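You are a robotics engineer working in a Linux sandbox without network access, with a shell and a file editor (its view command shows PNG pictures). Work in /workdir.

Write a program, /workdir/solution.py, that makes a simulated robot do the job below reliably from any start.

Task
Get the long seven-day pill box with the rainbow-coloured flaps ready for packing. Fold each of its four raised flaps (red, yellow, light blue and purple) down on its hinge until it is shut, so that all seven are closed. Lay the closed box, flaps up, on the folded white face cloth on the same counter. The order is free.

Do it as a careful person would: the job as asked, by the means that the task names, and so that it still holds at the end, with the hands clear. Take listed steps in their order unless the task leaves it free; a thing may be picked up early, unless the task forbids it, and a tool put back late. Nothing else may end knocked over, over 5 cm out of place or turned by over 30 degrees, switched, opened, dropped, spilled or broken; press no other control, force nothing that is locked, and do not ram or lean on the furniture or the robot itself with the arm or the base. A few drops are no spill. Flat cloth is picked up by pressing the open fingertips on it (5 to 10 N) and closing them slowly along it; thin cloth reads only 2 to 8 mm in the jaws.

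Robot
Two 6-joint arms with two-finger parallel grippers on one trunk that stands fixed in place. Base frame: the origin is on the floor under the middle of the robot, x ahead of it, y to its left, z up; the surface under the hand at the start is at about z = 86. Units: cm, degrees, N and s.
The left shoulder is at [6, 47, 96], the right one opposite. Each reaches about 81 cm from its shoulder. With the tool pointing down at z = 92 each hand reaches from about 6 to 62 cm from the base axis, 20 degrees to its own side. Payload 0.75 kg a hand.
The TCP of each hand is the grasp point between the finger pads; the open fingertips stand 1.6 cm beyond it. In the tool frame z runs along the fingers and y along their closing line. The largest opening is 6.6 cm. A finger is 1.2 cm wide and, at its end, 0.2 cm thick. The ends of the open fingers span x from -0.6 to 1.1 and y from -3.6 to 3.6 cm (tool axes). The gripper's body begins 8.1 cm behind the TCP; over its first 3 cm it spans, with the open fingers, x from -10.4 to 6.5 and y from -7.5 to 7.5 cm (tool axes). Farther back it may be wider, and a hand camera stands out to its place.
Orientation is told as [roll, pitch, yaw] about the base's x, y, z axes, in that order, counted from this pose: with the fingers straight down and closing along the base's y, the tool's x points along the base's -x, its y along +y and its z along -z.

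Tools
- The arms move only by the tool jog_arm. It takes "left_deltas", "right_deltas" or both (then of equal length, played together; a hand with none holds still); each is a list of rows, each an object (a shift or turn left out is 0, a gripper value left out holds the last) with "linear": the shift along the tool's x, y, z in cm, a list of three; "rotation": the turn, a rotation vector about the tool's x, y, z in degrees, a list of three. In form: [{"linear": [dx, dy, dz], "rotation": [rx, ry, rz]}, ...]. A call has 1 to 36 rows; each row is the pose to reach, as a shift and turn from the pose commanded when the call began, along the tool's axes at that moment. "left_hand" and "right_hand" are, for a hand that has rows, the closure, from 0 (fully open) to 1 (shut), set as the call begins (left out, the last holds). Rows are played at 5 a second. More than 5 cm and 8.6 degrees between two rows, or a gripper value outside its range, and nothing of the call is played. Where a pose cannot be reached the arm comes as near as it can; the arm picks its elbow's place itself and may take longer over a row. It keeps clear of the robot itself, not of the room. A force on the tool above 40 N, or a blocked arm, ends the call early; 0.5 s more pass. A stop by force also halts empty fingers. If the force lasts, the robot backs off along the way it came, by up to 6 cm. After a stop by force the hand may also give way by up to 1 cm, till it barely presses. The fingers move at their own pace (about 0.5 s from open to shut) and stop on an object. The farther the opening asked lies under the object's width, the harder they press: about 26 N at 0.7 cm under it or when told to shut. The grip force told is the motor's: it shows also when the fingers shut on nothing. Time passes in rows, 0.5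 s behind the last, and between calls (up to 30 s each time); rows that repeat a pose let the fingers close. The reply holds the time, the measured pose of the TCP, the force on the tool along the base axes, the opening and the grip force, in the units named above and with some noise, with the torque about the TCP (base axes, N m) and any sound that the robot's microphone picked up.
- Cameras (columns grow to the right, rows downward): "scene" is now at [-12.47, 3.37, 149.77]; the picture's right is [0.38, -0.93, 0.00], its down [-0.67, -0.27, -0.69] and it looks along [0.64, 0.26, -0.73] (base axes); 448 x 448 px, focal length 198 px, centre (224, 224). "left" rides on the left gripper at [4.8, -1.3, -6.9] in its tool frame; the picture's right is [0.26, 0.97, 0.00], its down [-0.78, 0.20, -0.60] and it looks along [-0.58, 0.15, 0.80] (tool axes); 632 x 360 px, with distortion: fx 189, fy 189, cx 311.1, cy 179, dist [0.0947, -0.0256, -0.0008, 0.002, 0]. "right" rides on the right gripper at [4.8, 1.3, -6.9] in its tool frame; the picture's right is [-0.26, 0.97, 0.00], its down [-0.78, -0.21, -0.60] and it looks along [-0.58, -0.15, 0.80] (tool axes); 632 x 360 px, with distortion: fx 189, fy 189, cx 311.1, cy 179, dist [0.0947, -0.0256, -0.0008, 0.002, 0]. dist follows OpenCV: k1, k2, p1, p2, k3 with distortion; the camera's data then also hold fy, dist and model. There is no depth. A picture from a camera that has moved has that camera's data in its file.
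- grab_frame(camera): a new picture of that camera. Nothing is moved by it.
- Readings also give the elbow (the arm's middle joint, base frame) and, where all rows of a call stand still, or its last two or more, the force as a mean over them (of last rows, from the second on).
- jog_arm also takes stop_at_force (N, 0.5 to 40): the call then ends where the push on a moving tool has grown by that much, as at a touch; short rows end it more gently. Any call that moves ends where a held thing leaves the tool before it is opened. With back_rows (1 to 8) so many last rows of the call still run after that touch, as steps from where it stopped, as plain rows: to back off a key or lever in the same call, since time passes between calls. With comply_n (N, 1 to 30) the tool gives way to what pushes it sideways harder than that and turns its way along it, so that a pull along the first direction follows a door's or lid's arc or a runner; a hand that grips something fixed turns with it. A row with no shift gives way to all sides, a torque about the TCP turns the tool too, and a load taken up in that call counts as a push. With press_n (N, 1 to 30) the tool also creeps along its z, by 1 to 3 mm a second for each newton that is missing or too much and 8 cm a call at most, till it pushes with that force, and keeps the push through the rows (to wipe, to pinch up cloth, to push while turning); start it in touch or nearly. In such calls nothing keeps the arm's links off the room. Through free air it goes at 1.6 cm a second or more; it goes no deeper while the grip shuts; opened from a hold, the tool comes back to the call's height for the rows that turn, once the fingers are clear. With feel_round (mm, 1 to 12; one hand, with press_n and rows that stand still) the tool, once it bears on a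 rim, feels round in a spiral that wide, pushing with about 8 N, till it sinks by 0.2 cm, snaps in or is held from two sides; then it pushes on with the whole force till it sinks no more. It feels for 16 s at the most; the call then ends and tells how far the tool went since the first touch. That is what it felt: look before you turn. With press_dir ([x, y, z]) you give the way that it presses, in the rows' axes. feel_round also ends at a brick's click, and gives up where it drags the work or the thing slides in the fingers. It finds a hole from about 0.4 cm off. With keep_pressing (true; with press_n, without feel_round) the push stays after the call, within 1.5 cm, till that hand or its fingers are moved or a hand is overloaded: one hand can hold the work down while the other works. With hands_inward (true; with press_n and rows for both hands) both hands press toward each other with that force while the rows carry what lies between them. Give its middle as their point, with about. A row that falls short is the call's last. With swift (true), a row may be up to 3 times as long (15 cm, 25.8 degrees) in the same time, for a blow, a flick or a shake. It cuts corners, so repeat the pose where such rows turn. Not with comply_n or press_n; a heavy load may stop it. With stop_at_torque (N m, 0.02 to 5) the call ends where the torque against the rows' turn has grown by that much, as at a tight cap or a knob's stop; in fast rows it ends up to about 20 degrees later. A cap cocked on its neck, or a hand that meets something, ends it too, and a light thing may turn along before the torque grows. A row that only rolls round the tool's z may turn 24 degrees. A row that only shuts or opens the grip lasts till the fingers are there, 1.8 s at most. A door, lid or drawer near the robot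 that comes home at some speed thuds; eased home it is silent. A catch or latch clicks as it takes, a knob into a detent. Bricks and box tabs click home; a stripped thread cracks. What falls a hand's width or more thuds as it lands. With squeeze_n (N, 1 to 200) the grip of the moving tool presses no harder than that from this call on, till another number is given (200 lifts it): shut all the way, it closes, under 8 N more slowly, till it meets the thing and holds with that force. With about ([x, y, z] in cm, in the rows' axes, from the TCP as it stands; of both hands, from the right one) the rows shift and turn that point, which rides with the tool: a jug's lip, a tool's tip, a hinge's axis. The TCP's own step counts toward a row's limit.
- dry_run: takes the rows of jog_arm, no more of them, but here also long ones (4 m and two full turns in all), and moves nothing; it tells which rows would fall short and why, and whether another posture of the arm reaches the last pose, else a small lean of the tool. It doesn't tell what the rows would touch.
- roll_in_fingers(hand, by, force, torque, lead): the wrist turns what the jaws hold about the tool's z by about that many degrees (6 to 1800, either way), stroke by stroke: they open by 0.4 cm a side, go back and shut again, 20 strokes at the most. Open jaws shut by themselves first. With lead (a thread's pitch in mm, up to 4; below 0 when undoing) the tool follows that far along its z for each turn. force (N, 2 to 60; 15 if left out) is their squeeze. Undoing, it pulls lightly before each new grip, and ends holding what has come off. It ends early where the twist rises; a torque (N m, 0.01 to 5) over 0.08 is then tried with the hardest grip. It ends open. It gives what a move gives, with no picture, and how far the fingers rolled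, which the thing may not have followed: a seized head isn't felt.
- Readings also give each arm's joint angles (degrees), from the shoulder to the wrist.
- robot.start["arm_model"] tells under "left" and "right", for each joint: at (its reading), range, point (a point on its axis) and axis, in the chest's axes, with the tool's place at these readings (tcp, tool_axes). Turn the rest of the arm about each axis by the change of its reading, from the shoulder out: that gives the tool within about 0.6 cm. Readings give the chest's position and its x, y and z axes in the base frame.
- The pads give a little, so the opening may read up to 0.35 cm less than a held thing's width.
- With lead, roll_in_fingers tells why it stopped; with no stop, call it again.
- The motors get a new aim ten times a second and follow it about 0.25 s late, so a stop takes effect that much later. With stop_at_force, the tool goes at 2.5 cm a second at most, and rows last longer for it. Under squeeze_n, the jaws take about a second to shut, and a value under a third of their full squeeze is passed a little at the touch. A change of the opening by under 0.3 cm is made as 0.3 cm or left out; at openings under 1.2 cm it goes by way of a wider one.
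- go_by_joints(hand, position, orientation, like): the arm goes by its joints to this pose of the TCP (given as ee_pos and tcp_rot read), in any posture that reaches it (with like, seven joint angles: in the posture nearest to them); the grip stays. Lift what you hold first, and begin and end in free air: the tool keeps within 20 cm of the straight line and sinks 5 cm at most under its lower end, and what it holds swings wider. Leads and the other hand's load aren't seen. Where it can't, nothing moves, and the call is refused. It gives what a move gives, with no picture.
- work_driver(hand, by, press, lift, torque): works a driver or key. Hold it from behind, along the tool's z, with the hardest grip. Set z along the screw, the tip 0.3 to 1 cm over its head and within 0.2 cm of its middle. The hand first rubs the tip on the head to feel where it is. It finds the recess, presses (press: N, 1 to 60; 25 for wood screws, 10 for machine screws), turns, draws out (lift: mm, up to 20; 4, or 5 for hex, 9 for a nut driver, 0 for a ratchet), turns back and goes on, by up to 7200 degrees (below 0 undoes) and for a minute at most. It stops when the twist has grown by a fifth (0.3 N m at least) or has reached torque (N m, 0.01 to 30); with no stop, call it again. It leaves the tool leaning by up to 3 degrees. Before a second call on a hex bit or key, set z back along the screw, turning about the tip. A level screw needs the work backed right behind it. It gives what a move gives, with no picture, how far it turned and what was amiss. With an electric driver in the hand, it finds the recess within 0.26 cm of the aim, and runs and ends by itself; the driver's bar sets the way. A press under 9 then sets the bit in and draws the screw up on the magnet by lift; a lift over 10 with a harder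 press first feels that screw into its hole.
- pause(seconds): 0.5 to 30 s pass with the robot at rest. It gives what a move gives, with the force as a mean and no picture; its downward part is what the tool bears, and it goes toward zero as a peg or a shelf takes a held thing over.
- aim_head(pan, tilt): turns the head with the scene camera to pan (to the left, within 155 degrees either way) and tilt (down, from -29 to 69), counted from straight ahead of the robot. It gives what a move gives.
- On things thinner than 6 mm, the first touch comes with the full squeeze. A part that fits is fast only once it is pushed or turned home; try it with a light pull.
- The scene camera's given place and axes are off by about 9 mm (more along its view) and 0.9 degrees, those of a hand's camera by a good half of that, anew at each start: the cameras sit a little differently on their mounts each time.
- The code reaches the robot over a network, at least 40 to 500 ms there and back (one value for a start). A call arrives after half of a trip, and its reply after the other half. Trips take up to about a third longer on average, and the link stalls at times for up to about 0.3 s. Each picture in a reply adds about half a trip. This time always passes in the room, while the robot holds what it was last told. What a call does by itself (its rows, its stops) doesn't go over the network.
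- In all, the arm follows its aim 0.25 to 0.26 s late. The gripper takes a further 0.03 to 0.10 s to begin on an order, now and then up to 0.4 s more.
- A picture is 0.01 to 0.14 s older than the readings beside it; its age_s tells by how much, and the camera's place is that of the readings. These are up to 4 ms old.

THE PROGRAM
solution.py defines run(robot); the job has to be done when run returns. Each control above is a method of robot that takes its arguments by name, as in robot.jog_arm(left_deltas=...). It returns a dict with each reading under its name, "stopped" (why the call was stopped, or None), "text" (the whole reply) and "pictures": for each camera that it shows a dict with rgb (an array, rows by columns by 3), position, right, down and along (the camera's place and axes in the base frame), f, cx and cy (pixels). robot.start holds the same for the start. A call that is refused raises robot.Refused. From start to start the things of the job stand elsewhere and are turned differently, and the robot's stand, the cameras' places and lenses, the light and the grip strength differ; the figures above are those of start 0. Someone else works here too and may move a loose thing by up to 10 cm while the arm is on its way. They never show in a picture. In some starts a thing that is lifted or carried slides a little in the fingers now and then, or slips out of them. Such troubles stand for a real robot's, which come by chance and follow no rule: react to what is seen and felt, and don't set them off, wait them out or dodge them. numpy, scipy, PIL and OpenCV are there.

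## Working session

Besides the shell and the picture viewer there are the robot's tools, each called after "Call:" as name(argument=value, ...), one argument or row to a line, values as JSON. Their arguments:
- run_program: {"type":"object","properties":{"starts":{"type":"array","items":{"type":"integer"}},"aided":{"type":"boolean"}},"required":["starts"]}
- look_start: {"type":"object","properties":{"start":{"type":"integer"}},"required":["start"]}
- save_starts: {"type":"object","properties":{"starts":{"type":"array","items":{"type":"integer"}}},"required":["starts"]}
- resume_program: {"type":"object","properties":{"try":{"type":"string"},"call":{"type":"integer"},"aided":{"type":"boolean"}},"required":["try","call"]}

Start 0 reads:
clock: 0.0
left_ee_pos: [29.63, 19.5, 111.06]
left_tcp_rot: [0.4, 0.3, 0.0]
left_wrist_force: [1.0, 0.4, 0.7]
left_ft_torque: [0.08, 0.05, -0.01]
left_width: 6.59
left_gripper_force: 0.0
left_joint angles: [49.3, 1.9, 0.0, 78.1, 0.0, 100.6, 49.3]
left_elbow: [10.5, 41.7, 125.81]
right_ee_pos: [28.49, -5.47, 107.4]
right_tcp_rot: [-0.8, 0.3, 0.1]
right_wrist_force: [0.1, -0.9, 0.0]
right_ft_torque: [-0.02, 0.0, -0.03]
right_width: 6.59
right_gripper_force: 0.0
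right_joint angles: [61.6, 25.6, 0.0, 51.1, 0.0, 104.1, 61.5]
right_elbow: [14.69, -30.91, 120.51]
chest position: [0.01, -0.01, 95.98]
chest axes: [[1.0, -0.0002, 0.0], [0.0002, 1.0, 0.0], [0.0, 0.0, 1.0]]
head pan, tilt: [22.3, 46.5]
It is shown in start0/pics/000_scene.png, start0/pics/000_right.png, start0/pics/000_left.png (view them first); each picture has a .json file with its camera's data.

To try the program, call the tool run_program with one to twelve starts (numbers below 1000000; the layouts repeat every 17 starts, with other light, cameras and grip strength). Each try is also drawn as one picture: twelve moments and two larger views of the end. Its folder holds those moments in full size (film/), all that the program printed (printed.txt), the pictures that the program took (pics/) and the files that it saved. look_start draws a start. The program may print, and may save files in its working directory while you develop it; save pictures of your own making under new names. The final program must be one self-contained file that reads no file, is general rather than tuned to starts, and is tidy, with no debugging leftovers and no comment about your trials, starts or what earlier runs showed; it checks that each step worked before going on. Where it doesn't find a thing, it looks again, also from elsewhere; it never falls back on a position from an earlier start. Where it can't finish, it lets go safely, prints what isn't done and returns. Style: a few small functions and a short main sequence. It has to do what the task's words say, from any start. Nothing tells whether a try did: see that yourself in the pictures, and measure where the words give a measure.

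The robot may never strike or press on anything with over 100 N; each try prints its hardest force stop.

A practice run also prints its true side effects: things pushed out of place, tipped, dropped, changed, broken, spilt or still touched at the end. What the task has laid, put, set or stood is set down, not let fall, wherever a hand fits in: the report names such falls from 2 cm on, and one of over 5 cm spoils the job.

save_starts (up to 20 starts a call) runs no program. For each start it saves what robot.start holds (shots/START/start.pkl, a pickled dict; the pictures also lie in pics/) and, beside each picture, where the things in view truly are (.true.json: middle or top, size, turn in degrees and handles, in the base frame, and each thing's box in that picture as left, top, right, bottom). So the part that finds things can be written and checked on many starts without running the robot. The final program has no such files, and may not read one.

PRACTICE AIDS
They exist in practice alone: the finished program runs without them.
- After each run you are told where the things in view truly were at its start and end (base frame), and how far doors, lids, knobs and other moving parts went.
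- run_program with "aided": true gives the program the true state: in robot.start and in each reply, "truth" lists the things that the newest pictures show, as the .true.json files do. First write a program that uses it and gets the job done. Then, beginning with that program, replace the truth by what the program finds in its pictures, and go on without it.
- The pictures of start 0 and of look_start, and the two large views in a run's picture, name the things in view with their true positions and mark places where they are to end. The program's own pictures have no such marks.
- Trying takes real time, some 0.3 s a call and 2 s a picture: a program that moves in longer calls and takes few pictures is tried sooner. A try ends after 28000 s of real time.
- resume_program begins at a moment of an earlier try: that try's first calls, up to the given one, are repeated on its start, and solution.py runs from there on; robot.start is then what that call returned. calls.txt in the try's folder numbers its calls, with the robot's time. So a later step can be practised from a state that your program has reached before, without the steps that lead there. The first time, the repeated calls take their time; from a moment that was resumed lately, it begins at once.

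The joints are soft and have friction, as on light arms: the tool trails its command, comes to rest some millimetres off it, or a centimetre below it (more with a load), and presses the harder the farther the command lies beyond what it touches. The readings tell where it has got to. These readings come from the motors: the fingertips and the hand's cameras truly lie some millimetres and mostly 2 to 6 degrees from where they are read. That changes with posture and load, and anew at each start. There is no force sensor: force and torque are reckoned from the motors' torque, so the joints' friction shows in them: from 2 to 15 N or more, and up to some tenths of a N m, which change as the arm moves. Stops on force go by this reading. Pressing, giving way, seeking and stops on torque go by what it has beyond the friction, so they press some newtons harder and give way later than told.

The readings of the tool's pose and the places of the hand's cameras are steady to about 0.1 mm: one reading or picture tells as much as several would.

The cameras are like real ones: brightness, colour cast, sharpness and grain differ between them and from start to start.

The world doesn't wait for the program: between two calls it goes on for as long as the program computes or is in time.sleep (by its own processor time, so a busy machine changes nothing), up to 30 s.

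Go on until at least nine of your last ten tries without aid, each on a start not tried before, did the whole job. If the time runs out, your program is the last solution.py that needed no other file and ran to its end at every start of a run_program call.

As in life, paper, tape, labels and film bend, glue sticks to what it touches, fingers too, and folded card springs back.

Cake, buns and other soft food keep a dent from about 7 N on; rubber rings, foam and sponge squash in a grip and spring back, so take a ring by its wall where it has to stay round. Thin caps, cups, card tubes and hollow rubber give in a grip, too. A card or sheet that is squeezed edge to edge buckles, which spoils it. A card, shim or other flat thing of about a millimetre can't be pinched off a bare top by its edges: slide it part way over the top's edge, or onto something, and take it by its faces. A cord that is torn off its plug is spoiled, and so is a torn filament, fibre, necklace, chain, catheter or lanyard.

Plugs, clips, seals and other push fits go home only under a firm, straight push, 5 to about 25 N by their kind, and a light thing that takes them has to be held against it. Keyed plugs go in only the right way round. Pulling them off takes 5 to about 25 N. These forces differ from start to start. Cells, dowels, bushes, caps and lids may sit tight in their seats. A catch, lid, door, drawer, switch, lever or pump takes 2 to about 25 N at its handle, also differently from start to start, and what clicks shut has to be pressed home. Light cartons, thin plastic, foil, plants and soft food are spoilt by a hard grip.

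```bash
cd /workdir; ls -laR . | head -50; cat start0/pics/*.json; nproc; free -g; python3 -V; pip list 2>/dev/null
```

```text
.:
total 16
drwxr-xr-x  4 agent agent 4096 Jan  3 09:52 .
drwxr-xr-x 22 root  root  4096 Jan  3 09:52 ..
drwxr-xr-x  2 agent agent 4096 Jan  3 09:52 pics
drwxr-xr-x  3 agent agent 4096 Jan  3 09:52 start0

./pics:
total 8
drwxr-xr-x 2 agent agent 4096 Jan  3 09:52 .
drwxr-xr-x 4 agent agent 4096 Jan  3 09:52 ..

./start0:
total 12
drwxr-xr-x 3 agent agent 4096 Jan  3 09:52 .
drwxr-xr-x 4 agent agent 4096 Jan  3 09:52 ..
drwxr-xr-x 2 agent agent 4096 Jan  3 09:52 pics

./start0/pics:
total 1012
drwxr-xr-x 2 agent agent   4096 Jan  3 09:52 .
drwxr-xr-x 3 agent agent   4096 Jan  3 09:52 ..
-rw-r--r-- 1 agent agent    269 Jan  1  1970 000_left.json
-rw-r--r-- 1 agent agent 359646 Jan  1  1970 000_left.png
-rw-r--r-- 1 agent agent    275 Jan  1  1970 000_right.json
-rw-r--r-- 1 agent agent 302619 Jan  1  1970 000_right.png
-rw-r--r-- 1 agent agent    196 Jan  1  1970 000_scene.json
-rw-r--r-- 1 agent agent 348286 Jan  1  1970 000_scene.png
{"position": [25.0, 18.22, 117.98], "right": [-0.2554, 0.9667, 0.0098], "down": [0.7798, 0.2, 0.5932], "along": [0.5716, 0.1592, -0.805], "f": 189.0, "cx": 311.1, "cy": 179.0, "fy": 189.0, "dist": [0.0947, -0.0256, -0.0008, 0.002, 0], "model": "radial", "age_s": 0.047}{"position": [23.8, -4.25, 114.42], "right": [0.2543, 0.9671, -0.0138], "down": [0.7798, -0.1966, 0.5943], "along": [0.5721, -0.1619, -0.8041], "f": 189.0, "cx": 311.1, "cy": 179.0, "fy": 189.0, "dist": [0.0947, -0.0256, -0.0008, 0.002, 0], "model": "radial", "age_s": 0.046}{"position": [-12.47, 3.37, 149.77], "right": [0.3786, -0.9256, 0.0], "down": [-0.6713, -0.2746, -0.6884], "along": [0.6372, 0.2606, -0.7253], "f": 197.9, "cx": 224.0, "cy": 224.0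, "age_s": 0.045}2
               total        used        free      shared  buff/cache   available
Mem:               3           0           3           0           0           3
Swap:              0           0           0
Python 3.13.15
```

View /workdir/start0/pics/000_scene.png

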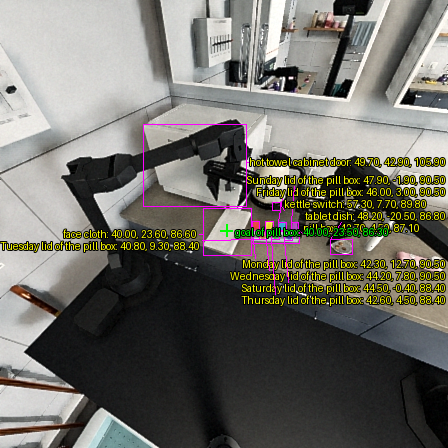

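View /workdir/start0/pics/000_right.png

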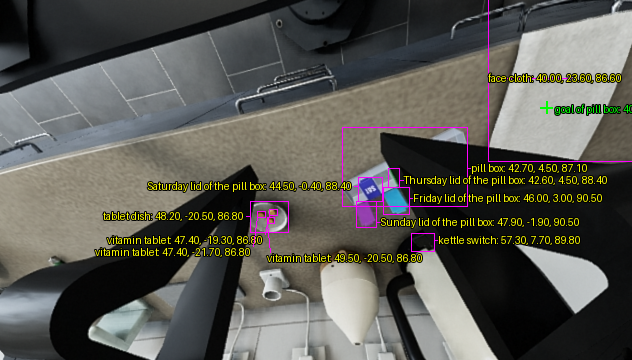

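View /workdir/start0/pics/000_left.png

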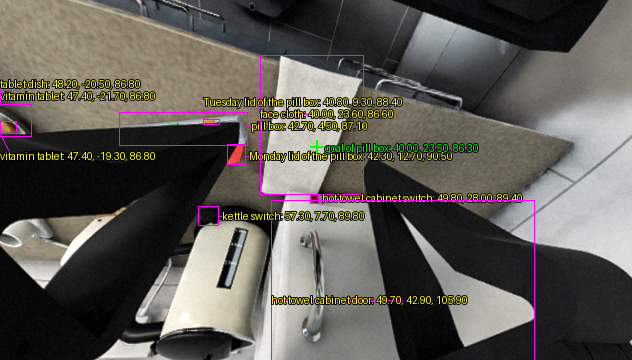

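Call:
save_starts(
  starts=[0,1,2,3,4,5,6,7,8,9,10,11,12,13,14,15,16],
)

```text
shots/0: start.pkl, pics/000_scene.true.json, pics/000_right.true.json, pics/000_left.true.json
shots/1: start.pkl, pics/000_scene.true.json, pics/000_right.true.json, pics/000_left.true.json
shots/2: start.pkl, pics/000_scene.true.json, pics/000_right.true.json, pics/000_left.true.json
shots/3: start.pkl, pics/000_scene.true.json, pics/000_right.true.json, pics/000_left.true.json
shots/4: start.pkl, pics/000_scene.true.json, pics/000_right.true.json, pics/000_left.true.json
shots/5: start.pkl, pics/000_scene.true.json, pics/000_right.true.json, pics/000_left.true.json
shots/6: start.pkl, pics/000_scene.true.json, pics/000_right.true.json, pics/000_left.true.json
shots/7: start.pkl, pics/000_scene.true.json, pics/000_right.true.json, pics/000_left.true.json
shots/8: start.pkl, pics/000_scene.true.json, pics/000_right.true.json, pics/000_left.true.json
shots/9: start.pkl, pics/000_scene.true.json, pics/000_right.true.json, pics/000_left.true.json
shots/10: start.pkl, pics/000_scene.true.json, pics/000_right.true.json, pics/000_left.true.json
shots/11: start.pkl, pics/000_scene.true.json, pics/000_right.true.json, pics/000_left.true.json
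shots/12: start.pkl, pics/000_scene.true.json, pics/000_right.true.json, pics/000_left.true.json
shots/13: start.pkl, pics/000_scene.true.json, pics/000_right.true.json, pics/000_left.true.json
shots/14: start.pkl, pics/000_scene.true.json, pics/000_right.true.json, pics/000_left.true.json
shots/15: start.pkl, pics/000_scene.true.json, pics/000_right.true.json, pics/000_left.true.json
shots/16: start.pkl, pics/000_scene.true.json, pics/000_right.true.json, pics/000_left.true.json
```

```bash
cd /workdir; ls shots/0 shots/0/pics; cat shots/0/pics/000_scene.true.json; echo; python3 -c "
import pickle
d=pickle.load(open('shots/0/start.pkl','rb'))
for k,v in d.items():
    if k=='pictures':
        for c,p in v.items(): print(c,{a:(b if a!='rgb' else b.shape) for a,b in p.items()})
    else: print(k,':',v)
"; python3 -c "
import numpy,scipy,cv2,PIL;print(numpy.__version__,scipy.__version__,cv2.__version__,PIL.__version__)
try:
    import matplotlib; print('mpl')
except Exception as e: print(e)"
```

```text
shots/0:
pics
start.pkl

shots/0/pics:
000_left.json
000_left.png
000_left.true.json
000_right.json
000_right.png
000_right.true.json
000_scene.json
000_scene.png
000_scene.true.json
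{"time_s": 0.0, "things": [{"name": "Monday lid of the pill box", "centre": [42.3, 12.7, 90.5], "handles": [[42.6, 12.8, 92.7]], "moves": "turns", "axis": [-0.36, 0.93, 0.0], "pivot": [41.9, 12.5, 88.3], "now": 100.0, "shut_open": [0.0, 125.0], "box": [252, 221, 259, 230]}, {"name": "Wednesday lid of the pill box", "centre": [44.2, 7.8, 90.5], "handles": [[44.4, 7.9, 92.7]], "moves": "turns", "axis": [-0.36, 0.93, 0.0], "pivot": [43.7, 7.7, 88.3], "now": 100.0, "shut_open": [0.0, 125.0], "box": [265, 221, 273, 230]}, {"name": "Friday lid of the pill box", "centre": [46.0, 3.0, 90.5], "handles": [[46.3, 3.1, 92.7]], "moves": "turns", "axis": [-0.36, 0.93, 0.0], "pivot": [45.6, 2.8, 88.3], "now": 100.0, "shut_open": [0.0, 125.0], "box": [278, 222, 286, 231]}, {"name": "Sunday lid of the pill box", "centre": [47.9, -1.9, 90.5], "handles": [[48.1, -1.8, 92.7]], "moves": "turns", "axis": [-0.36, 0.93, 0.0], "pivot": [47.4, -2.0, 88.3], "now": 100.0, "shut_open": [0.0, 125.0], "box": [291, 222, 298, 231]}, {"name": "pill box", "centre": [42.7, 4.5, 87.1], "size": [18.4, 4.2, 2.2], "yaw": -69.0, "tilt": 0, "foot_top_z": [86.0, 88.2], "box": [251, 230, 299, 243]}, {"name": "face cloth", "centre": [40.0, 23.6, 86.6], "corners": [[52.2, 17.5, 86.3], [51.9, 29.4, 86.3], [27.9, 29.6, 86.3], [28.0, 17.6, 86.3]], "top_z": 87.3, "own_corners": [[27.9, 29.6, 86.3], [28.0, 29.2, 86.9], [52.0, 29.0, 86.9], [51.9, 29.4, 86.3]], "lies_open": 0.52, "box": [203, 208, 251, 255]}, {"name": "Saturday lid of the pill box", "centre": [44.5, -0.4, 88.4], "handles": [[42.4, -1.2, 88.3]], "moves": "turns", "axis": [-0.36, 0.93, 0.0], "pivot": [46.5, 0.4, 88.3], "now": -0.0, "shut_open": [0.0, 125.0], "box": [284, 231, 292, 240]}, {"name": "Thursday lid of the pill box", "centre": [42.6, 4.5, 88.4], "handles":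 [[40.6, 3.7, 88.3]], "moves": "turns", "axis": [-0.36, 0.93, 0.0], "pivot": [44.7, 5.2, 88.3], "now": -0.0, "shut_open": [0.0, 125.0], "box": [271, 230, 279, 239]}, {"name": "Tuesday lid of the pill box", "centre": [40.8, 9.3, 88.4], "handles": [[38.7, 8.5, 88.3]], "moves": "turns", "axis": [-0.36, 0.93, 0.0], "pivot": [42.8, 10.1, 88.3], "now": -0.0, "shut_open": [0.0, 125.0], "box": [259, 230, 266, 239]}, {"name": "hot towel cabinet switch", "centre": [49.8, 28.0, 89.4], "handles": [[49.5, 28.5, 89.4]], "moves": "turns", "axis": [0.0, 0.0, -1.0], "pivot": [49.9, 28.0, 89.4], "now": -7.0, "shut_open": [-7.0, 7.0]}, {"name": "hot towel cabinet door", "centre": [49.7, 42.9, 105.9], "handles": [[44.3, 25.5, 106.0]], "moves": "turns", "axis": [0.0, 0.0, -1.0], "pivot": [48.3, 63.8, 103.0], "now": 0.0, "shut_open": [0.0, 110.0], "box": [143, 124, 246, 206]}, {"name": "vitamin tablet", "centre": [47.4, -19.3, 86.8], "size": [1.6, 1.6, 0.6], "yaw": -90.0, "tilt": 0, "foot_top_z": [86.5, 87.1]}, {"name": "vitamin tablet", "centre": [47.4, -21.7, 86.8], "size": [1.6, 1.6, 0.6], "yaw": -90.0, "tilt": 0, "foot_top_z": [86.5, 87.1]}, {"name": "tablet dish", "centre": [48.2, -20.5, 86.8], "size": [8.0, 7.8, 1.5], "yaw": -90.0, "tilt": 0, "foot_top_z": [86.0, 87.5], "box": [330, 239, 352, 254]}, {"name": "vitamin tablet", "centre": [49.5, -20.5, 86.8], "size": [1.6, 1.6, 0.6], "yaw": -90.0, "tilt": 0, "foot_top_z": [86.5, 87.1]}, {"name": "kettle switch", "centre": [57.3, 7.7, 89.8], "handles": [[56.9, 7.5, 90.2]], "moves": "turns", "axis": [0.5, -0.87, 0.0], "pivot": [60.7, 9.7, 89.8], "now": 0.0, "shut_open": [0.0, 14.0], "box": [272, 202, 280, 210]}]}
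stopped : None
text : clock: 0.0
left_ee_pos: [29.63, 19.5, 111.06]
left_tcp_rot: [0.4, 0.3, 0.0]
left_wrist_force: [1.0, 0.4, 0.7]
left_ft_torque: [0.08, 0.05, -0.01]
left_width: 6.59
left_gripper_force: 0.0
left_joint angles: [49.3, 1.9, 0.0, 78.1, 0.0, 100.6, 49.3]
left_elbow: [10.5, 41.7, 125.81]
right_ee_pos: [28.49, -5.47, 107.4]
right_tcp_rot: [-0.8, 0.3, 0.1]
right_wrist_force: [0.1, -0.9, 0.0]
right_ft_torque: [-0.02, 0.0, -0.03]
right_width: 6.59
right_gripper_force: 0.0
right_joint angles: [61.6, 25.6, 0.0, 51.1, 0.0, 104.1, 61.5]
right_elbow: [14.69, -30.91, 120.51]
chest position: [0.01, -0.01, 95.98]
chest axes: [[1.0, -0.0002, 0.0], [0.0002, 1.0, 0.0], [0.0, 0.0, 1.0]]
head pan, tilt: [22.3, 46.5]
clock : 0.0
left_ee_pos : [29.63, 19.5, 111.06]
left_tcp_rot : [0.4, 0.3, 0.0]
left_wrist_force : [1.0, 0.4, 0.7]
left_ft_torque : [0.08, 0.05, -0.01]
left_width : 6.59
left_gripper_force : 0.0
left_joint angles : [49.3, 1.9, 0.0, 78.1, 0.0, 100.6, 49.3]
left_elbow : [10.5, 41.7, 125.81]
right_ee_pos : [28.49, -5.47, 107.4]
right_tcp_rot : [-0.8, 0.3, 0.1]
right_wrist_force : [0.1, -0.9, 0.0]
right_ft_torque : [-0.02, 0.0, -0.03]
right_width : 6.59
right_gripper_force : 0.0
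right_joint angles : [61.6, 25.6, 0.0, 51.1, 0.0, 104.1, 61.5]
right_elbow : [14.69, -30.91, 120.51]
chest position : [0.01, -0.01, 95.98]
chest axes : [[1.0, -0.0002, 0.0], [0.0002, 1.0, 0.0], [0.0, 0.0, 1.0]]
head pan, tilt : [22.3, 46.5]
scene {'position': array([-12.47,   3.37, 149.77]), 'right': array([ 0.3786, -0.9256,  0.    ]), 'down': array([-0.6713, -0.2746, -0.6884]), 'along': array([ 0.6372,  0.2606, -0.7253]), 'f': 197.9, 'cx': 224.0, 'cy': 224.0, 'age_s': 0.045, 'rgb': (448, 448, 3)}
right {'position': array([ 23.8 ,  -4.25, 114.42]), 'right': array([ 0.2543,  0.9671, -0.0138]), 'down': array([ 0.7798, -0.1966,  0.5943]), 'along': array([ 0.5721, -0.1619, -0.8041]), 'f': 189.0, 'cx': 311.1, 'cy': 179.0, 'fy': 189.0, 'dist': array([ 0.0947, -0.0256, -0.0008,  0.002 ,  0.    ]), 'model': 'radial', 'age_s': 0.046, 'rgb': (360, 632, 3)}
left {'position': array([ 25.  ,  18.22, 117.98]), 'right': array([-0.2554,  0.9667,  0.0098]), 'down': array([0.7798, 0.2   , 0.5932]), 'along': array([ 0.5716,  0.1592, -0.805 ]), 'f': 189.0, 'cx': 311.1, 'cy': 179.0, 'fy': 189.0, 'dist': array([ 0.0947, -0.0256, -0.0008,  0.002 ,  0.    ]), 'model': 'radial', 'age_s': 0.047, 'rgb': (360, 632, 3)}
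arm_model : {'left': {'at': [49.33, 1.85, 0.0, 78.11, 0.02, 100.61, 49.26], 'range': [[-175.0, 175.0], [-104.0, 70.0], [0.0, 0.0], [2.0, 178.0], [-175.0, 175.0], [-105.0, 126.0], [-175.0, 175.0]], 'point': [[6.0, 47.0, -4.8], [6.0, 47.0, 0.0], [6.0, 47.0, 0.0], [10.51, 41.75, 29.79], [23.34, 26.81, 33.28], [29.76, 19.34, 35.02], [29.69, 19.42, 24.55]], 'axis': [[0.0, 0.0, -1.0], [0.7585, 0.6517, 0.0], [0.0, 0.0, 0.0], [0.7585, 0.6517, 0.0], [-0.6417, 0.7469, -0.1743], [0.7585, 0.6516, -0.0003], [0.0067, -0.0075, 1.0]], 'slides': [False, False, False, False, False, False, False], 'tcp': [29.63, 19.49, 15.05], 'tool_axes': [[-1.0, 0.0006, 0.006], [0.0006, 1.0, 0.0075], [-0.006, 0.0075, -1.0]]}, 'right': {'at': [61.61, 25.58, 0.0, 51.14, -0.04, 104.12, 61.48], 'range': [[-175.0, 175.0], [-104.0, 70.0], [0.0, 0.0], [2.0, 178.0], [-175.0, 175.0], [-105.0, 126.0], [-175.0, 175.0]], 'point': [[6.0, -47.0, -4.81], [6.0, -47.0, 0.0], [6.0, -47.0, 0.0], [14.71, -30.88, 24.49], [23.97, -13.75, 29.08], [28.6, -5.19, 31.38], [28.53, -5.33, 20.9]], 'axis': [[0.0, 0.0, 1.0], [-0.8797, 0.4755, 0.0], [0.0, 0.0, 0.0], [-0.8797, 0.4755, 0.0], [0.4628, 0.8562, 0.2297], [-0.8796, 0.4757, -0.0007], [-0.0064, -0.0133, -0.9999]], 'slides': [False, False, False, False, False, False, False], 'tcp': [28.48, -5.46, 11.4], 'tool_axes': [[-1.0, -0.0012, 0.0056], [-0.0013, 0.9999, -0.0133], [-0.0056, -0.0133, -0.9999]]}}
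2.3.5 1.16.1 4.12.0 12.3.0
No module named 'matplotlib'
```

```bash
cd /workdir; cat > tools_sum.py <<'E'
import pickle,json,numpy as np
for s in range(17):
    d=pickle.load(open(f'shots/{s}/start.pkl','rb'))
    th={}
    for c in ['scene','left','right']:
        for t in json.load(open(f'shots/{s}/pics/000_{c}.true.json'))['things']:
            th.setdefault(t['name'],t)
    b=th.get('pill box');c=th.get('face cloth')
    print(s,'L',d['left_ee_pos'],d['left_tcp_rot'],'R',d['right_ee_pos'],d['right_tcp_rot'],'head',d['head pan, tilt'],d['pictures']['scene']['position'],d['pictures']['scene']['f'],d['pictures']['left']['f'], d['chest position'])
    print('   box',b and (b['centre'],b['size'],b['yaw'],b['foot_top_z']))
    print('   cloth',c and (c['centre'],c['corners'],c['top_z']))
    print('   lids',[(k[:3],t['now']) for k,t in th.items() if 'lid of' in k], th['Monday lid of the pill box']['axis'],th['Monday lid of the pill box']['pivot'])
    print('   other',[(k,t['centre']) for k,t in th.items() if 'lid of' not in k and k not in('pill box','face cloth')])
E
python3 tools_sum.py
python3 -c "
from PIL import Image
for g in range(3):
    im=Image.new('RGB',(448*3,448*2))
    for i in range(6):
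        s=g*6+i
        if s<17: im.paste(Image.open(f'shots/{s}/pics/000_scene.png'),(448*(i%3),448*(i//3)))
    im.save(f'/tmp/m{g}.png')
"
```

```text
0 L [29.63, 19.5, 111.06] [0.4, 0.3, 0.0] R [28.49, -5.47, 107.4] [-0.8, 0.3, 0.1] head [22.3, 46.5] [-12.47   3.37 149.77] 197.9 189.0 [0.01, -0.01, 95.98]
   box ([42.7, 4.5, 87.1], [18.4, 4.2, 2.2], -69.0, [86.0, 88.2])
   cloth ([40.0, 23.6, 86.6], [[52.2, 17.5, 86.3], [51.9, 29.4, 86.3], [27.9, 29.6, 86.3], [28.0, 17.6, 86.3]], 87.3)
   lids [('Mon', 100.0), ('Wed', 100.0), ('Fri', 100.0), ('Sun', 100.0), ('Sat', -0.0), ('Thu', -0.0), ('Tue', -0.0)] [-0.36, 0.93, 0.0] [41.9, 12.5, 88.3]
   other [('hot towel cabinet switch', [49.8, 28.0, 89.4]), ('hot towel cabinet door', [49.7, 42.9, 105.9]), ('vitamin tablet', [47.4, -19.3, 86.8]), ('tablet dish', [48.2, -20.5, 86.8]), ('kettle switch', [57.3, 7.7, 89.8])]
1 L [31.15, 16.27, 103.45] [0.4, 0.6, 1.3] R [35.01, -4.85, 103.04] [-0.8, 0.5, 0.2] head [18.4, 47.3] [-12.36   2.79 149.64] 174.6 189.0 [-0.02, 0.02, 96.0]
   box ([42.3, 6.3, 87.1], [18.4, 4.2, 2.2], -166.0, [86.0, 88.2])
   cloth ([35.0, 18.6, 86.6], [[47.1, 12.5, 86.3], [46.9, 24.4, 86.3], [22.9, 24.7, 86.3], [23.0, 12.6, 86.3]], 87.3)
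   lids [('Mon', 100.0), ('Wed', 100.0), ('Fri', 100.0), ('Sun', 100.0), ('Sat', -0.0), ('Thu', -0.0), ('Tue', -0.0)] [0.97, 0.25, 0.0] [50.4, 6.2, 88.3]
   other [('hot towel cabinet switch', [44.8, 23.0, 89.4]), ('vitamin tablet', [33.2, -16.6, 86.8]), ('tablet dish', [34.0, -17.8, 86.8]), ('kettle switch', [52.3, 2.7, 89.8]), ('hot towel cabinet door', [44.7, 37.9, 105.9])]
2 L [29.96, 18.98, 111.81] [0.6, 0.4, 0.0] R [27.8, -8.24, 108.55] [-0.6, 0.3, 0.0] head [12.1, 47.5] [-12.1    1.84 149.61] 219.5 189.0 [0.01, 0.03, 96.0]
   box ([33.5, 5.1, 87.1], [18.4, 4.2, 2.2], 43.0, [86.0, 88.2])
   cloth ([35.0, 23.6, 86.6], [[47.1, 17.5, 86.3], [46.9, 29.5, 86.3], [22.8, 29.7, 86.3], [23.0, 17.6, 86.3]], 87.3)
   lids [('Mon', 100.0), ('Wed', 100.0), ('Fri', 100.0), ('Sun', 100.0), ('Tue', -0.0), ('Thu', -0.0), ('Sat', -0.0)] [-0.73, -0.68, 0.0] [26.4, 1.3, 88.3]
   other [('vitamin tablet', [37.3, -19.3, 86.8]), ('tablet dish', [38.1, -20.5, 86.8]), ('hot towel cabinet switch', [44.8, 28.0, 89.4]), ('hot towel cabinet door', [44.7, 42.9, 105.9]), ('kettle lid', [62.1, 13.0, 107.5])]
3 L [34.5, 8.22, 103.15] [0.7, 0.5, 0.1] R [33.11, -25.63, 109.42] [-0.5, 0.5, 0.0] head [8.6, 53.5] [-12.67   1.21 148.72] 182.1 189.0 [-0.01, 0.02, 96.0]
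   box ([40.5, -13.5, 87.1], [18.4, 4.2, 2.2], 170.0, [86.0, 88.2])
   cloth ([40.0, 23.6, 86.6], [[52.1, 17.5, 86.3], [51.9, 29.5, 86.3], [27.8, 29.7, 86.3], [28.0, 17.6, 86.3]], 87.3)
   lids [('Mon', 100.0), ('Wed', 100.0), ('Fri', 100.0), ('Sun', 100.0), ('Sat', -0.0), ('Thu', -0.0), ('Tue', -0.0)] [0.99, -0.17, 0.0] [47.8, -16.9, 88.3]
   other [('electric toothbrush button', [50.6, -30.5, 97.6]), ('vitamin tablet', [38.2, -33.5, 86.8]), ('tablet dish', [39.0, -34.7, 86.8]), ('electric toothbrush', [52.0, -30.5, 96.7]), ('kettle switch', [57.3, 7.8, 89.8])]
4 L [34.36, 8.64, 103.19] [0.5, 0.5, -0.1] R [31.25, -16.76, 111.15] [-0.6, 0.4, 0.0] head [12.5, 51.5] [-12.54   1.81 149.01] 216.7 189.0 [-0.01, 0.01, 96.0]
   box ([38.2, -7.1, 87.1], [18.4, 4.2, 2.2], -111.0, [86.0, 88.2])
   cloth ([35.0, 18.6, 86.6], [[47.1, 12.5, 86.3], [46.9, 24.5, 86.3], [22.8, 24.7, 86.3], [23.0, 12.6, 86.3]], 87.3)
   lids [('Mon', 100.0), ('Wed', 100.0), ('Fri', 100.0), ('Sun', 100.0), ('Tue', -0.0), ('Thu', -0.0), ('Sat', -0.0)] [0.35, 0.94, 0.0] [42.9, -0.5, 88.3]
   other [('hot towel cabinet switch', [44.8, 23.0, 89.4]), ('kettle switch', [52.3, 2.8, 89.8]), ('kettle lid', [62.1, 8.0, 107.5]), ('kettle', [62.0, 5.2, 97.4]), ('vitamin tablet', [45.9, -24.3, 86.8]), ('electric toothbrush', [47.0, -35.5, 96.7])]
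5 L [33.37, 11.58, 103.13] [0.8, 0.4, -0.2] R [31.5, -16.14, 103.21] [-0.6, 0.4, 0.1] head [14.2, 51.2] [-12.57   2.06 149.06] 205.3 189.0 [-0.01, 0.01, 96.0]
   box ([33.7, -6.1, 87.1], [18.4, 4.2, 2.2], -36.0, [86.0, 88.2])
   cloth ([35.0, 18.6, 86.6], [[47.1, 12.5, 86.3], [46.9, 24.4, 86.3], [22.9, 24.7, 86.3], [23.0, 12.6, 86.3]], 87.3)
   lids [('Mon', 100.0), ('Wed', 100.0), ('Fri', 100.0), ('Sun', 100.0), ('Sat', -0.0), ('Thu', -0.0), ('Tue', -0.0)] [-0.81, 0.59, 0.0] [28.7, 0.2, 88.3]
   other [('hot towel cabinet switch', [44.8, 23.0, 89.4]), ('kettle switch', [52.3, 2.7, 89.8]), ('vitamin tablet', [33.2, -35.8, 86.8]), ('tablet dish', [34.0, -37.0, 86.8]), ('electric toothbrush', [47.0, -35.5, 96.7])]
6 L [36.0, 21.33, 103.21] [0.6, 0.6, -0.1] R [34.97, -5.51, 103.16] [-0.7, 0.5, 0.1] head [7.9, 42.0] [-11.48   1.28 150.48] 224.3 189.0 [-0.02, 0.0, 96.01]
   box ([41.3, 5.0, 87.1], [18.4, 4.2, 2.2], 90.0, [86.0, 88.2])
   cloth ([40.0, 23.6, 86.6], [[52.2, 17.5, 86.3], [51.9, 29.4, 86.3], [27.9, 29.6, 86.3], [28.0, 17.6, 86.3]], 87.3)
   lids [('Mon', 100.0), ('Wed', 100.0), ('Fri', 100.0), ('Sun', 100.0), ('Tue', -0.0), ('Sat', -0.0), ('Thu', -0.0)] [0.01, -1.0, 0.0] [39.3, -2.8, 88.3]
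   other [('hot towel cabinet switch', [49.8, 28.0, 89.4]), ('vitamin tablet', [42.6, -19.3, 86.8]), ('tablet dish', [43.4, -20.5, 86.8]), ('hot towel cabinet door', [49.7, 42.9, 105.9]), ('kettle switch', [57.3, 7.7, 89.8]), ('aroma diffuser power button', [61.5, -7.5, 88.0])]
7 L [28.98, -0.6, 103.07] [0.8, 0.5, -0.1] R [36.36, -40.19, 112.15] [-0.1, 0.5, 0.1] head [-3.5, 63.0] [-13.82  -0.42 147.47] 215.8 189.0 [-0.0, -0.0, 96.0]
   box ([31.1, -31.7, 87.1], [18.4, 4.2, 2.2], 7.0, [86.0, 88.2])
   cloth ([35.0, 18.6, 86.6], [[47.1, 12.5, 86.3], [46.9, 24.4, 86.3], [22.9, 24.7, 86.3], [23.0, 12.6, 86.3]], 87.3)
   lids [('Mon', 100.0), ('Wed', 100.0), ('Fri', 100.0), ('Sun', 100.0), ('Sat', -0.0), ('Thu', -0.0), ('Tue', -0.0)] [-0.99, -0.13, 0.0] [23.1, -30.6, 88.3]
   other [('electric toothbrush', [47.0, -35.5, 96.7]), ('vitamin tablet', [35.3, -44.1, 86.8]), ('face cleansing brush button', [46.0, -48.5, 89.3]), ('tablet dish', [34.0, -44.1, 86.8]), ('kettle switch', [52.3, 2.7, 89.8])]
8 L [31.64, 15.81, 103.28] [0.4, 0.6, 0.0] R [27.59, -8.73, 109.79] [-0.6, 0.4, 0.1] head [19.9, 59.7] [-13.8    2.5  147.88] 187.5 189.0 [-0.01, -0.01, 95.99]
   box ([42.3, 4.8, 87.1], [18.4, 4.2, 2.2], -158.0, [86.0, 88.2])
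   cloth ([35.0, 23.6, 86.6], [[47.1, 17.5, 86.3], [46.9, 29.5, 86.3], [22.8, 29.7, 86.3], [23.0, 17.6, 86.3]], 87.3)
   lids [('Mon', 100.0), ('Wed', 100.0), ('Fri', 100.0), ('Sun', 100.0), ('Sat', -0.0), ('Thu', -0.0), ('Tue', -0.0)] [0.93, 0.38, 0.0] [50.3, 5.8, 88.3]
   other [('hot towel cabinet switch', [44.8, 28.0, 89.4]), ('kettle switch', [52.3, 7.8, 89.8]), ('vitamin tablet', [39.9, -19.3, 86.8]), ('tablet dish', [40.7, -20.5, 86.8]), ('hot towel cabinet door', [44.7, 42.9, 105.9])]
9 L [35.31, 3.61, 103.05] [0.9, 0.4, 0.0] R [37.23, -42.83, 107.64] [-0.1, 0.7, 0.1] head [2.4, 52.1] [-12.42   0.35 148.93] 227.6 189.0 [0.02, -0.01, 95.98]
   box ([41.6, -19.3, 87.1], [18.4, 4.2, 2.2], 25.0, [86.0, 88.2])
   cloth ([40.0, 18.6, 86.6], [[52.1, 12.5, 86.3], [51.9, 24.4, 86.3], [27.9, 24.6, 86.3], [28.0, 12.6, 86.3]], 87.3)
   lids [('Mon', 100.0), ('Wed', 100.0), ('Fri', 100.0), ('Sun', 100.0), ('Sat', -0.0)] [-0.91, -0.42, 0.0] [33.6, -20.7, 88.3]
   other [('vitamin tablet', [38.2, -42.1, 86.8]), ('tablet dish', [39.0, -43.3, 86.8]), ('electric toothbrush', [52.0, -35.5, 96.7]), ('face cleansing brush button', [51.0, -48.5, 89.3]), ('face brush head', [51.0, -55.5, 89.9]), ('face cleansing brush', [51.0, -51.5, 87.5]), ('kettle switch', [57.3, 2.7, 89.8])]
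10 L [27.31, 9.84, 106.01] [0.7, 0.3, 0.0] R [30.49, -18.08, 112.25] [-0.3, 0.4, 0.1] head [2.0, 59.8] [-13.37   0.25 147.87] 185.7 189.0 [-0.01, 0.01, 95.99]
   box ([41.3, -8.2, 87.1], [18.4, 4.2, 2.2], 71.0, [86.0, 88.2])
   cloth ([35.0, 18.6, 86.6], [[47.1, 12.5, 86.3], [46.9, 24.5, 86.3], [22.8, 24.7, 86.3], [23.0, 12.6, 86.3]], 87.3)
   lids [('Mon', 100.0), ('Wed', 100.0), ('Fri', 100.0), ('Sun', 100.0), ('Tue', -0.0), ('Sat', -0.0), ('Thu', -0.0)] [-0.32, -0.95, 0.0] [36.8, -14.9, 88.3]
   other [('hot towel cabinet switch', [44.8, 23.0, 89.4]), ('kettle switch', [52.3, 2.8, 89.8]), ('electric toothbrush', [47.0, -35.5, 96.7]), ('hot towel cabinet door', [44.7, 37.9, 105.9]), ('vitamin tablet', [33.2, -38.8, 86.8]), ('tablet dish', [34.0, -40.0, 86.8])]
11 L [34.98, 22.94, 105.57] [0.4, 0.5, 0.0] R [28.6, -4.75, 107.67] [-0.8, 0.4, 0.1] head [20.3, 47.1] [-12.43   3.06 149.67] 219.0 189.0 [-0.01, -0.01, 96.0]
   box ([43.7, 6.7, 87.1], [18.4, 4.2, 2.2], -178.0, [86.0, 88.2])
   cloth ([40.0, 23.6, 86.6], [[52.2, 17.5, 86.3], [51.9, 29.4, 86.3], [27.9, 29.6, 86.3], [28.0, 17.6, 86.3]], 87.3)
   lids [('Mon', 100.0), ('Wed', 100.0), ('Fri', 100.0), ('Sun', 100.0), ('Sat', -0.0), ('Thu', -0.0), ('Tue', -0.0)] [1.0, 0.03, 0.0] [51.6, 4.9, 88.3]
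   other [('hot towel cabinet switch', [49.8, 28.0, 89.4]), ('vitamin tablet', [38.2, -11.0, 86.8]), ('hot towel cabinet door', [49.7, 42.9, 105.9]), ('tablet dish', [39.0, -12.2, 86.8]), ('kettle switch', [57.3, 7.7, 89.8])]
12 L [29.01, -0.82, 103.06] [0.8, 0.5, -0.1] R [37.73, -35.4, 112.08] [-0.3, 0.5, 0.0] head [-7.5, 55.5] [-12.89  -1.02 148.44] 218.1 189.0 [0.0, 0.01, 96.0]
   box ([44.5, -21.9, 87.1], [18.4, 4.2, 2.2], 129.0, [86.0, 88.2])
   cloth ([40.0, 18.6, 86.6], [[52.1, 12.5, 86.3], [51.9, 24.5, 86.3], [27.8, 24.7, 86.3], [28.0, 12.6, 86.3]], 87.3)
   lids [('Mon', 100.0), ('Wed', 100.0), ('Fri', 100.0), ('Sun', 100.0), ('Sat', -0.0), ('Tue', -0.0), ('Thu', -0.0)] [0.63, -0.77, 0.0] [47.8, -29.3, 88.3]
   other [('electric toothbrush button', [50.6, -35.5, 97.6]), ('electric toothbrush', [52.0, -35.5, 96.7]), ('vitamin tablet', [38.2, -36.1, 86.8]), ('tablet dish', [39.0, -37.3, 86.8]), ('face cleansing brush button', [51.0, -48.5, 89.3])]
13 L [34.36, 8.56, 103.13] [0.7, 0.5, 0.0] R [34.03, -24.34, 108.37] [-0.4, 0.4, 0.1] head [8.6, 54.8] [-12.83   1.19 148.53] 188.2 189.0 [0.0, -0.01, 96.0]
   box ([35.1, -6.6, 87.1], [18.4, 4.2, 2.2], -130.0, [86.0, 88.2])
   cloth ([40.0, 23.6, 86.6], [[52.1, 17.5, 86.3], [51.9, 29.5, 86.3], [27.8, 29.7, 86.3], [28.0, 17.6, 86.3]], 87.3)
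   lids [('Mon', 100.0), ('Wed', 100.0), ('Fri', 100.0), ('Sun', 100.0), ('Tue', -0.0), ('Thu', -0.0), ('Sat', -0.0)] [0.64, 0.77, 0.0] [41.7, -1.9, 88.3]
   other [('electric toothbrush button', [50.6, -30.5, 97.6]), ('vitamin tablet', [38.2, -32.7, 86.8]), ('electric toothbrush', [52.0, -30.5, 96.7]), ('tablet dish', [39.0, -33.9, 86.8]), ('kettle switch', [57.3, 7.8, 89.8])]
14 L [34.97, 6.02, 103.07] [0.8, 0.5, 0.0] R [30.86, -17.42, 105.41] [-0.6, 0.5, 0.0] head [14.1, 43.1] [-11.77   2.25 150.31] 168.4 189.0 [0.01, -0.01, 95.99]
   box ([38.1, -9.8, 87.1], [18.4, 4.2, 2.2], 105.0, [86.0, 88.2])
   cloth ([35.0, 18.6, 86.6], [[47.1, 12.5, 86.3], [46.9, 24.4, 86.3], [22.9, 24.7, 86.3], [23.0, 12.6, 86.3]], 87.3)
   lids [('Mon', 100.0), ('Wed', 100.0), ('Fri', 100.0), ('Sun', 100.0), ('Sat', -0.0), ('Tue', -0.0), ('Thu', -0.0)] [0.25, -0.97, 0.0] [38.0, -17.9, 88.3]
   other [('vitamin tablet', [30.0, -24.3, 86.8]), ('tablet dish', [30.8, -25.5, 86.8]), ('kettle switch', [52.3, 2.7, 89.8]), ('hot towel cabinet switch', [44.8, 23.0, 89.4]), ('electric toothbrush', [47.0, -35.5, 96.7])]
15 L [34.2, 8.56, 103.17] [0.8, 0.4, 0.1] R [39.9, -34.63, 108.63] [-0.1, 0.6, 0.1] head [10.3, 52.4] [-12.58   1.48 148.88] 195.6 189.0 [0.03, 0.01, 96.0]
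   box ([38.0, -11.4, 87.1], [18.4, 4.2, 2.2], 11.0, [86.0, 88.2])
   cloth ([35.0, 18.6, 86.6], [[47.1, 12.5, 86.3], [46.9, 24.5, 86.3], [22.8, 24.7, 86.3], [23.0, 12.6, 86.3]], 87.3)
   lids [('Mon', 100.0), ('Wed', 100.0), ('Fri', 100.0), ('Sun', 100.0), ('Thu', -0.0), ('Tue', -0.0)] [-0.98, -0.2, 0.0] [29.9, -10.9, 88.3]
   other [('electric toothbrush button', [45.6, -35.5, 97.6]), ('electric toothbrush', [47.0, -35.5, 96.7]), ('vitamin tablet', [35.3, -35.8, 86.8]), ('tablet dish', [34.0, -35.8, 86.8]), ('kettle switch', [52.3, 2.8, 89.8]), ('face cleansing brush button', [46.0, -48.5, 89.3])]
16 L [28.06, 7.41, 109.01] [0.7, 0.5, -0.1] R [31.3, -27.81, 115.39] [-0.5, 0.3, 0.1] head [-0.3, 43.1] [-1.149e+01 -5.000e-02  1.503e+02] 209.5 189.0 [0.0, -0.01, 96.01]
   box ([37.4, -10.8, 87.1], [18.4, 4.2, 2.2], 166.0, [86.0, 88.2])
   cloth ([35.0, 18.6, 86.6], [[47.1, 12.5, 86.3], [46.9, 24.5, 86.3], [22.8, 24.7, 86.3], [23.0, 12.6, 86.3]], 87.3)Traceback (most recent call last):
  File "/workdir/tools_sum.py", line 12, in <module>
    print('   lids',[(k[:3],t['now']) for k,t in th.items() if 'lid of' in k], th['Monday lid of the pill box']['axis'],th['Monday lid of the pill box']['pivot'])
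                                                                               ~~^^^^^^^^^^^^^^^^^^^^^^^^^^^^^^
KeyError: 'Monday lid of the pill box'
```

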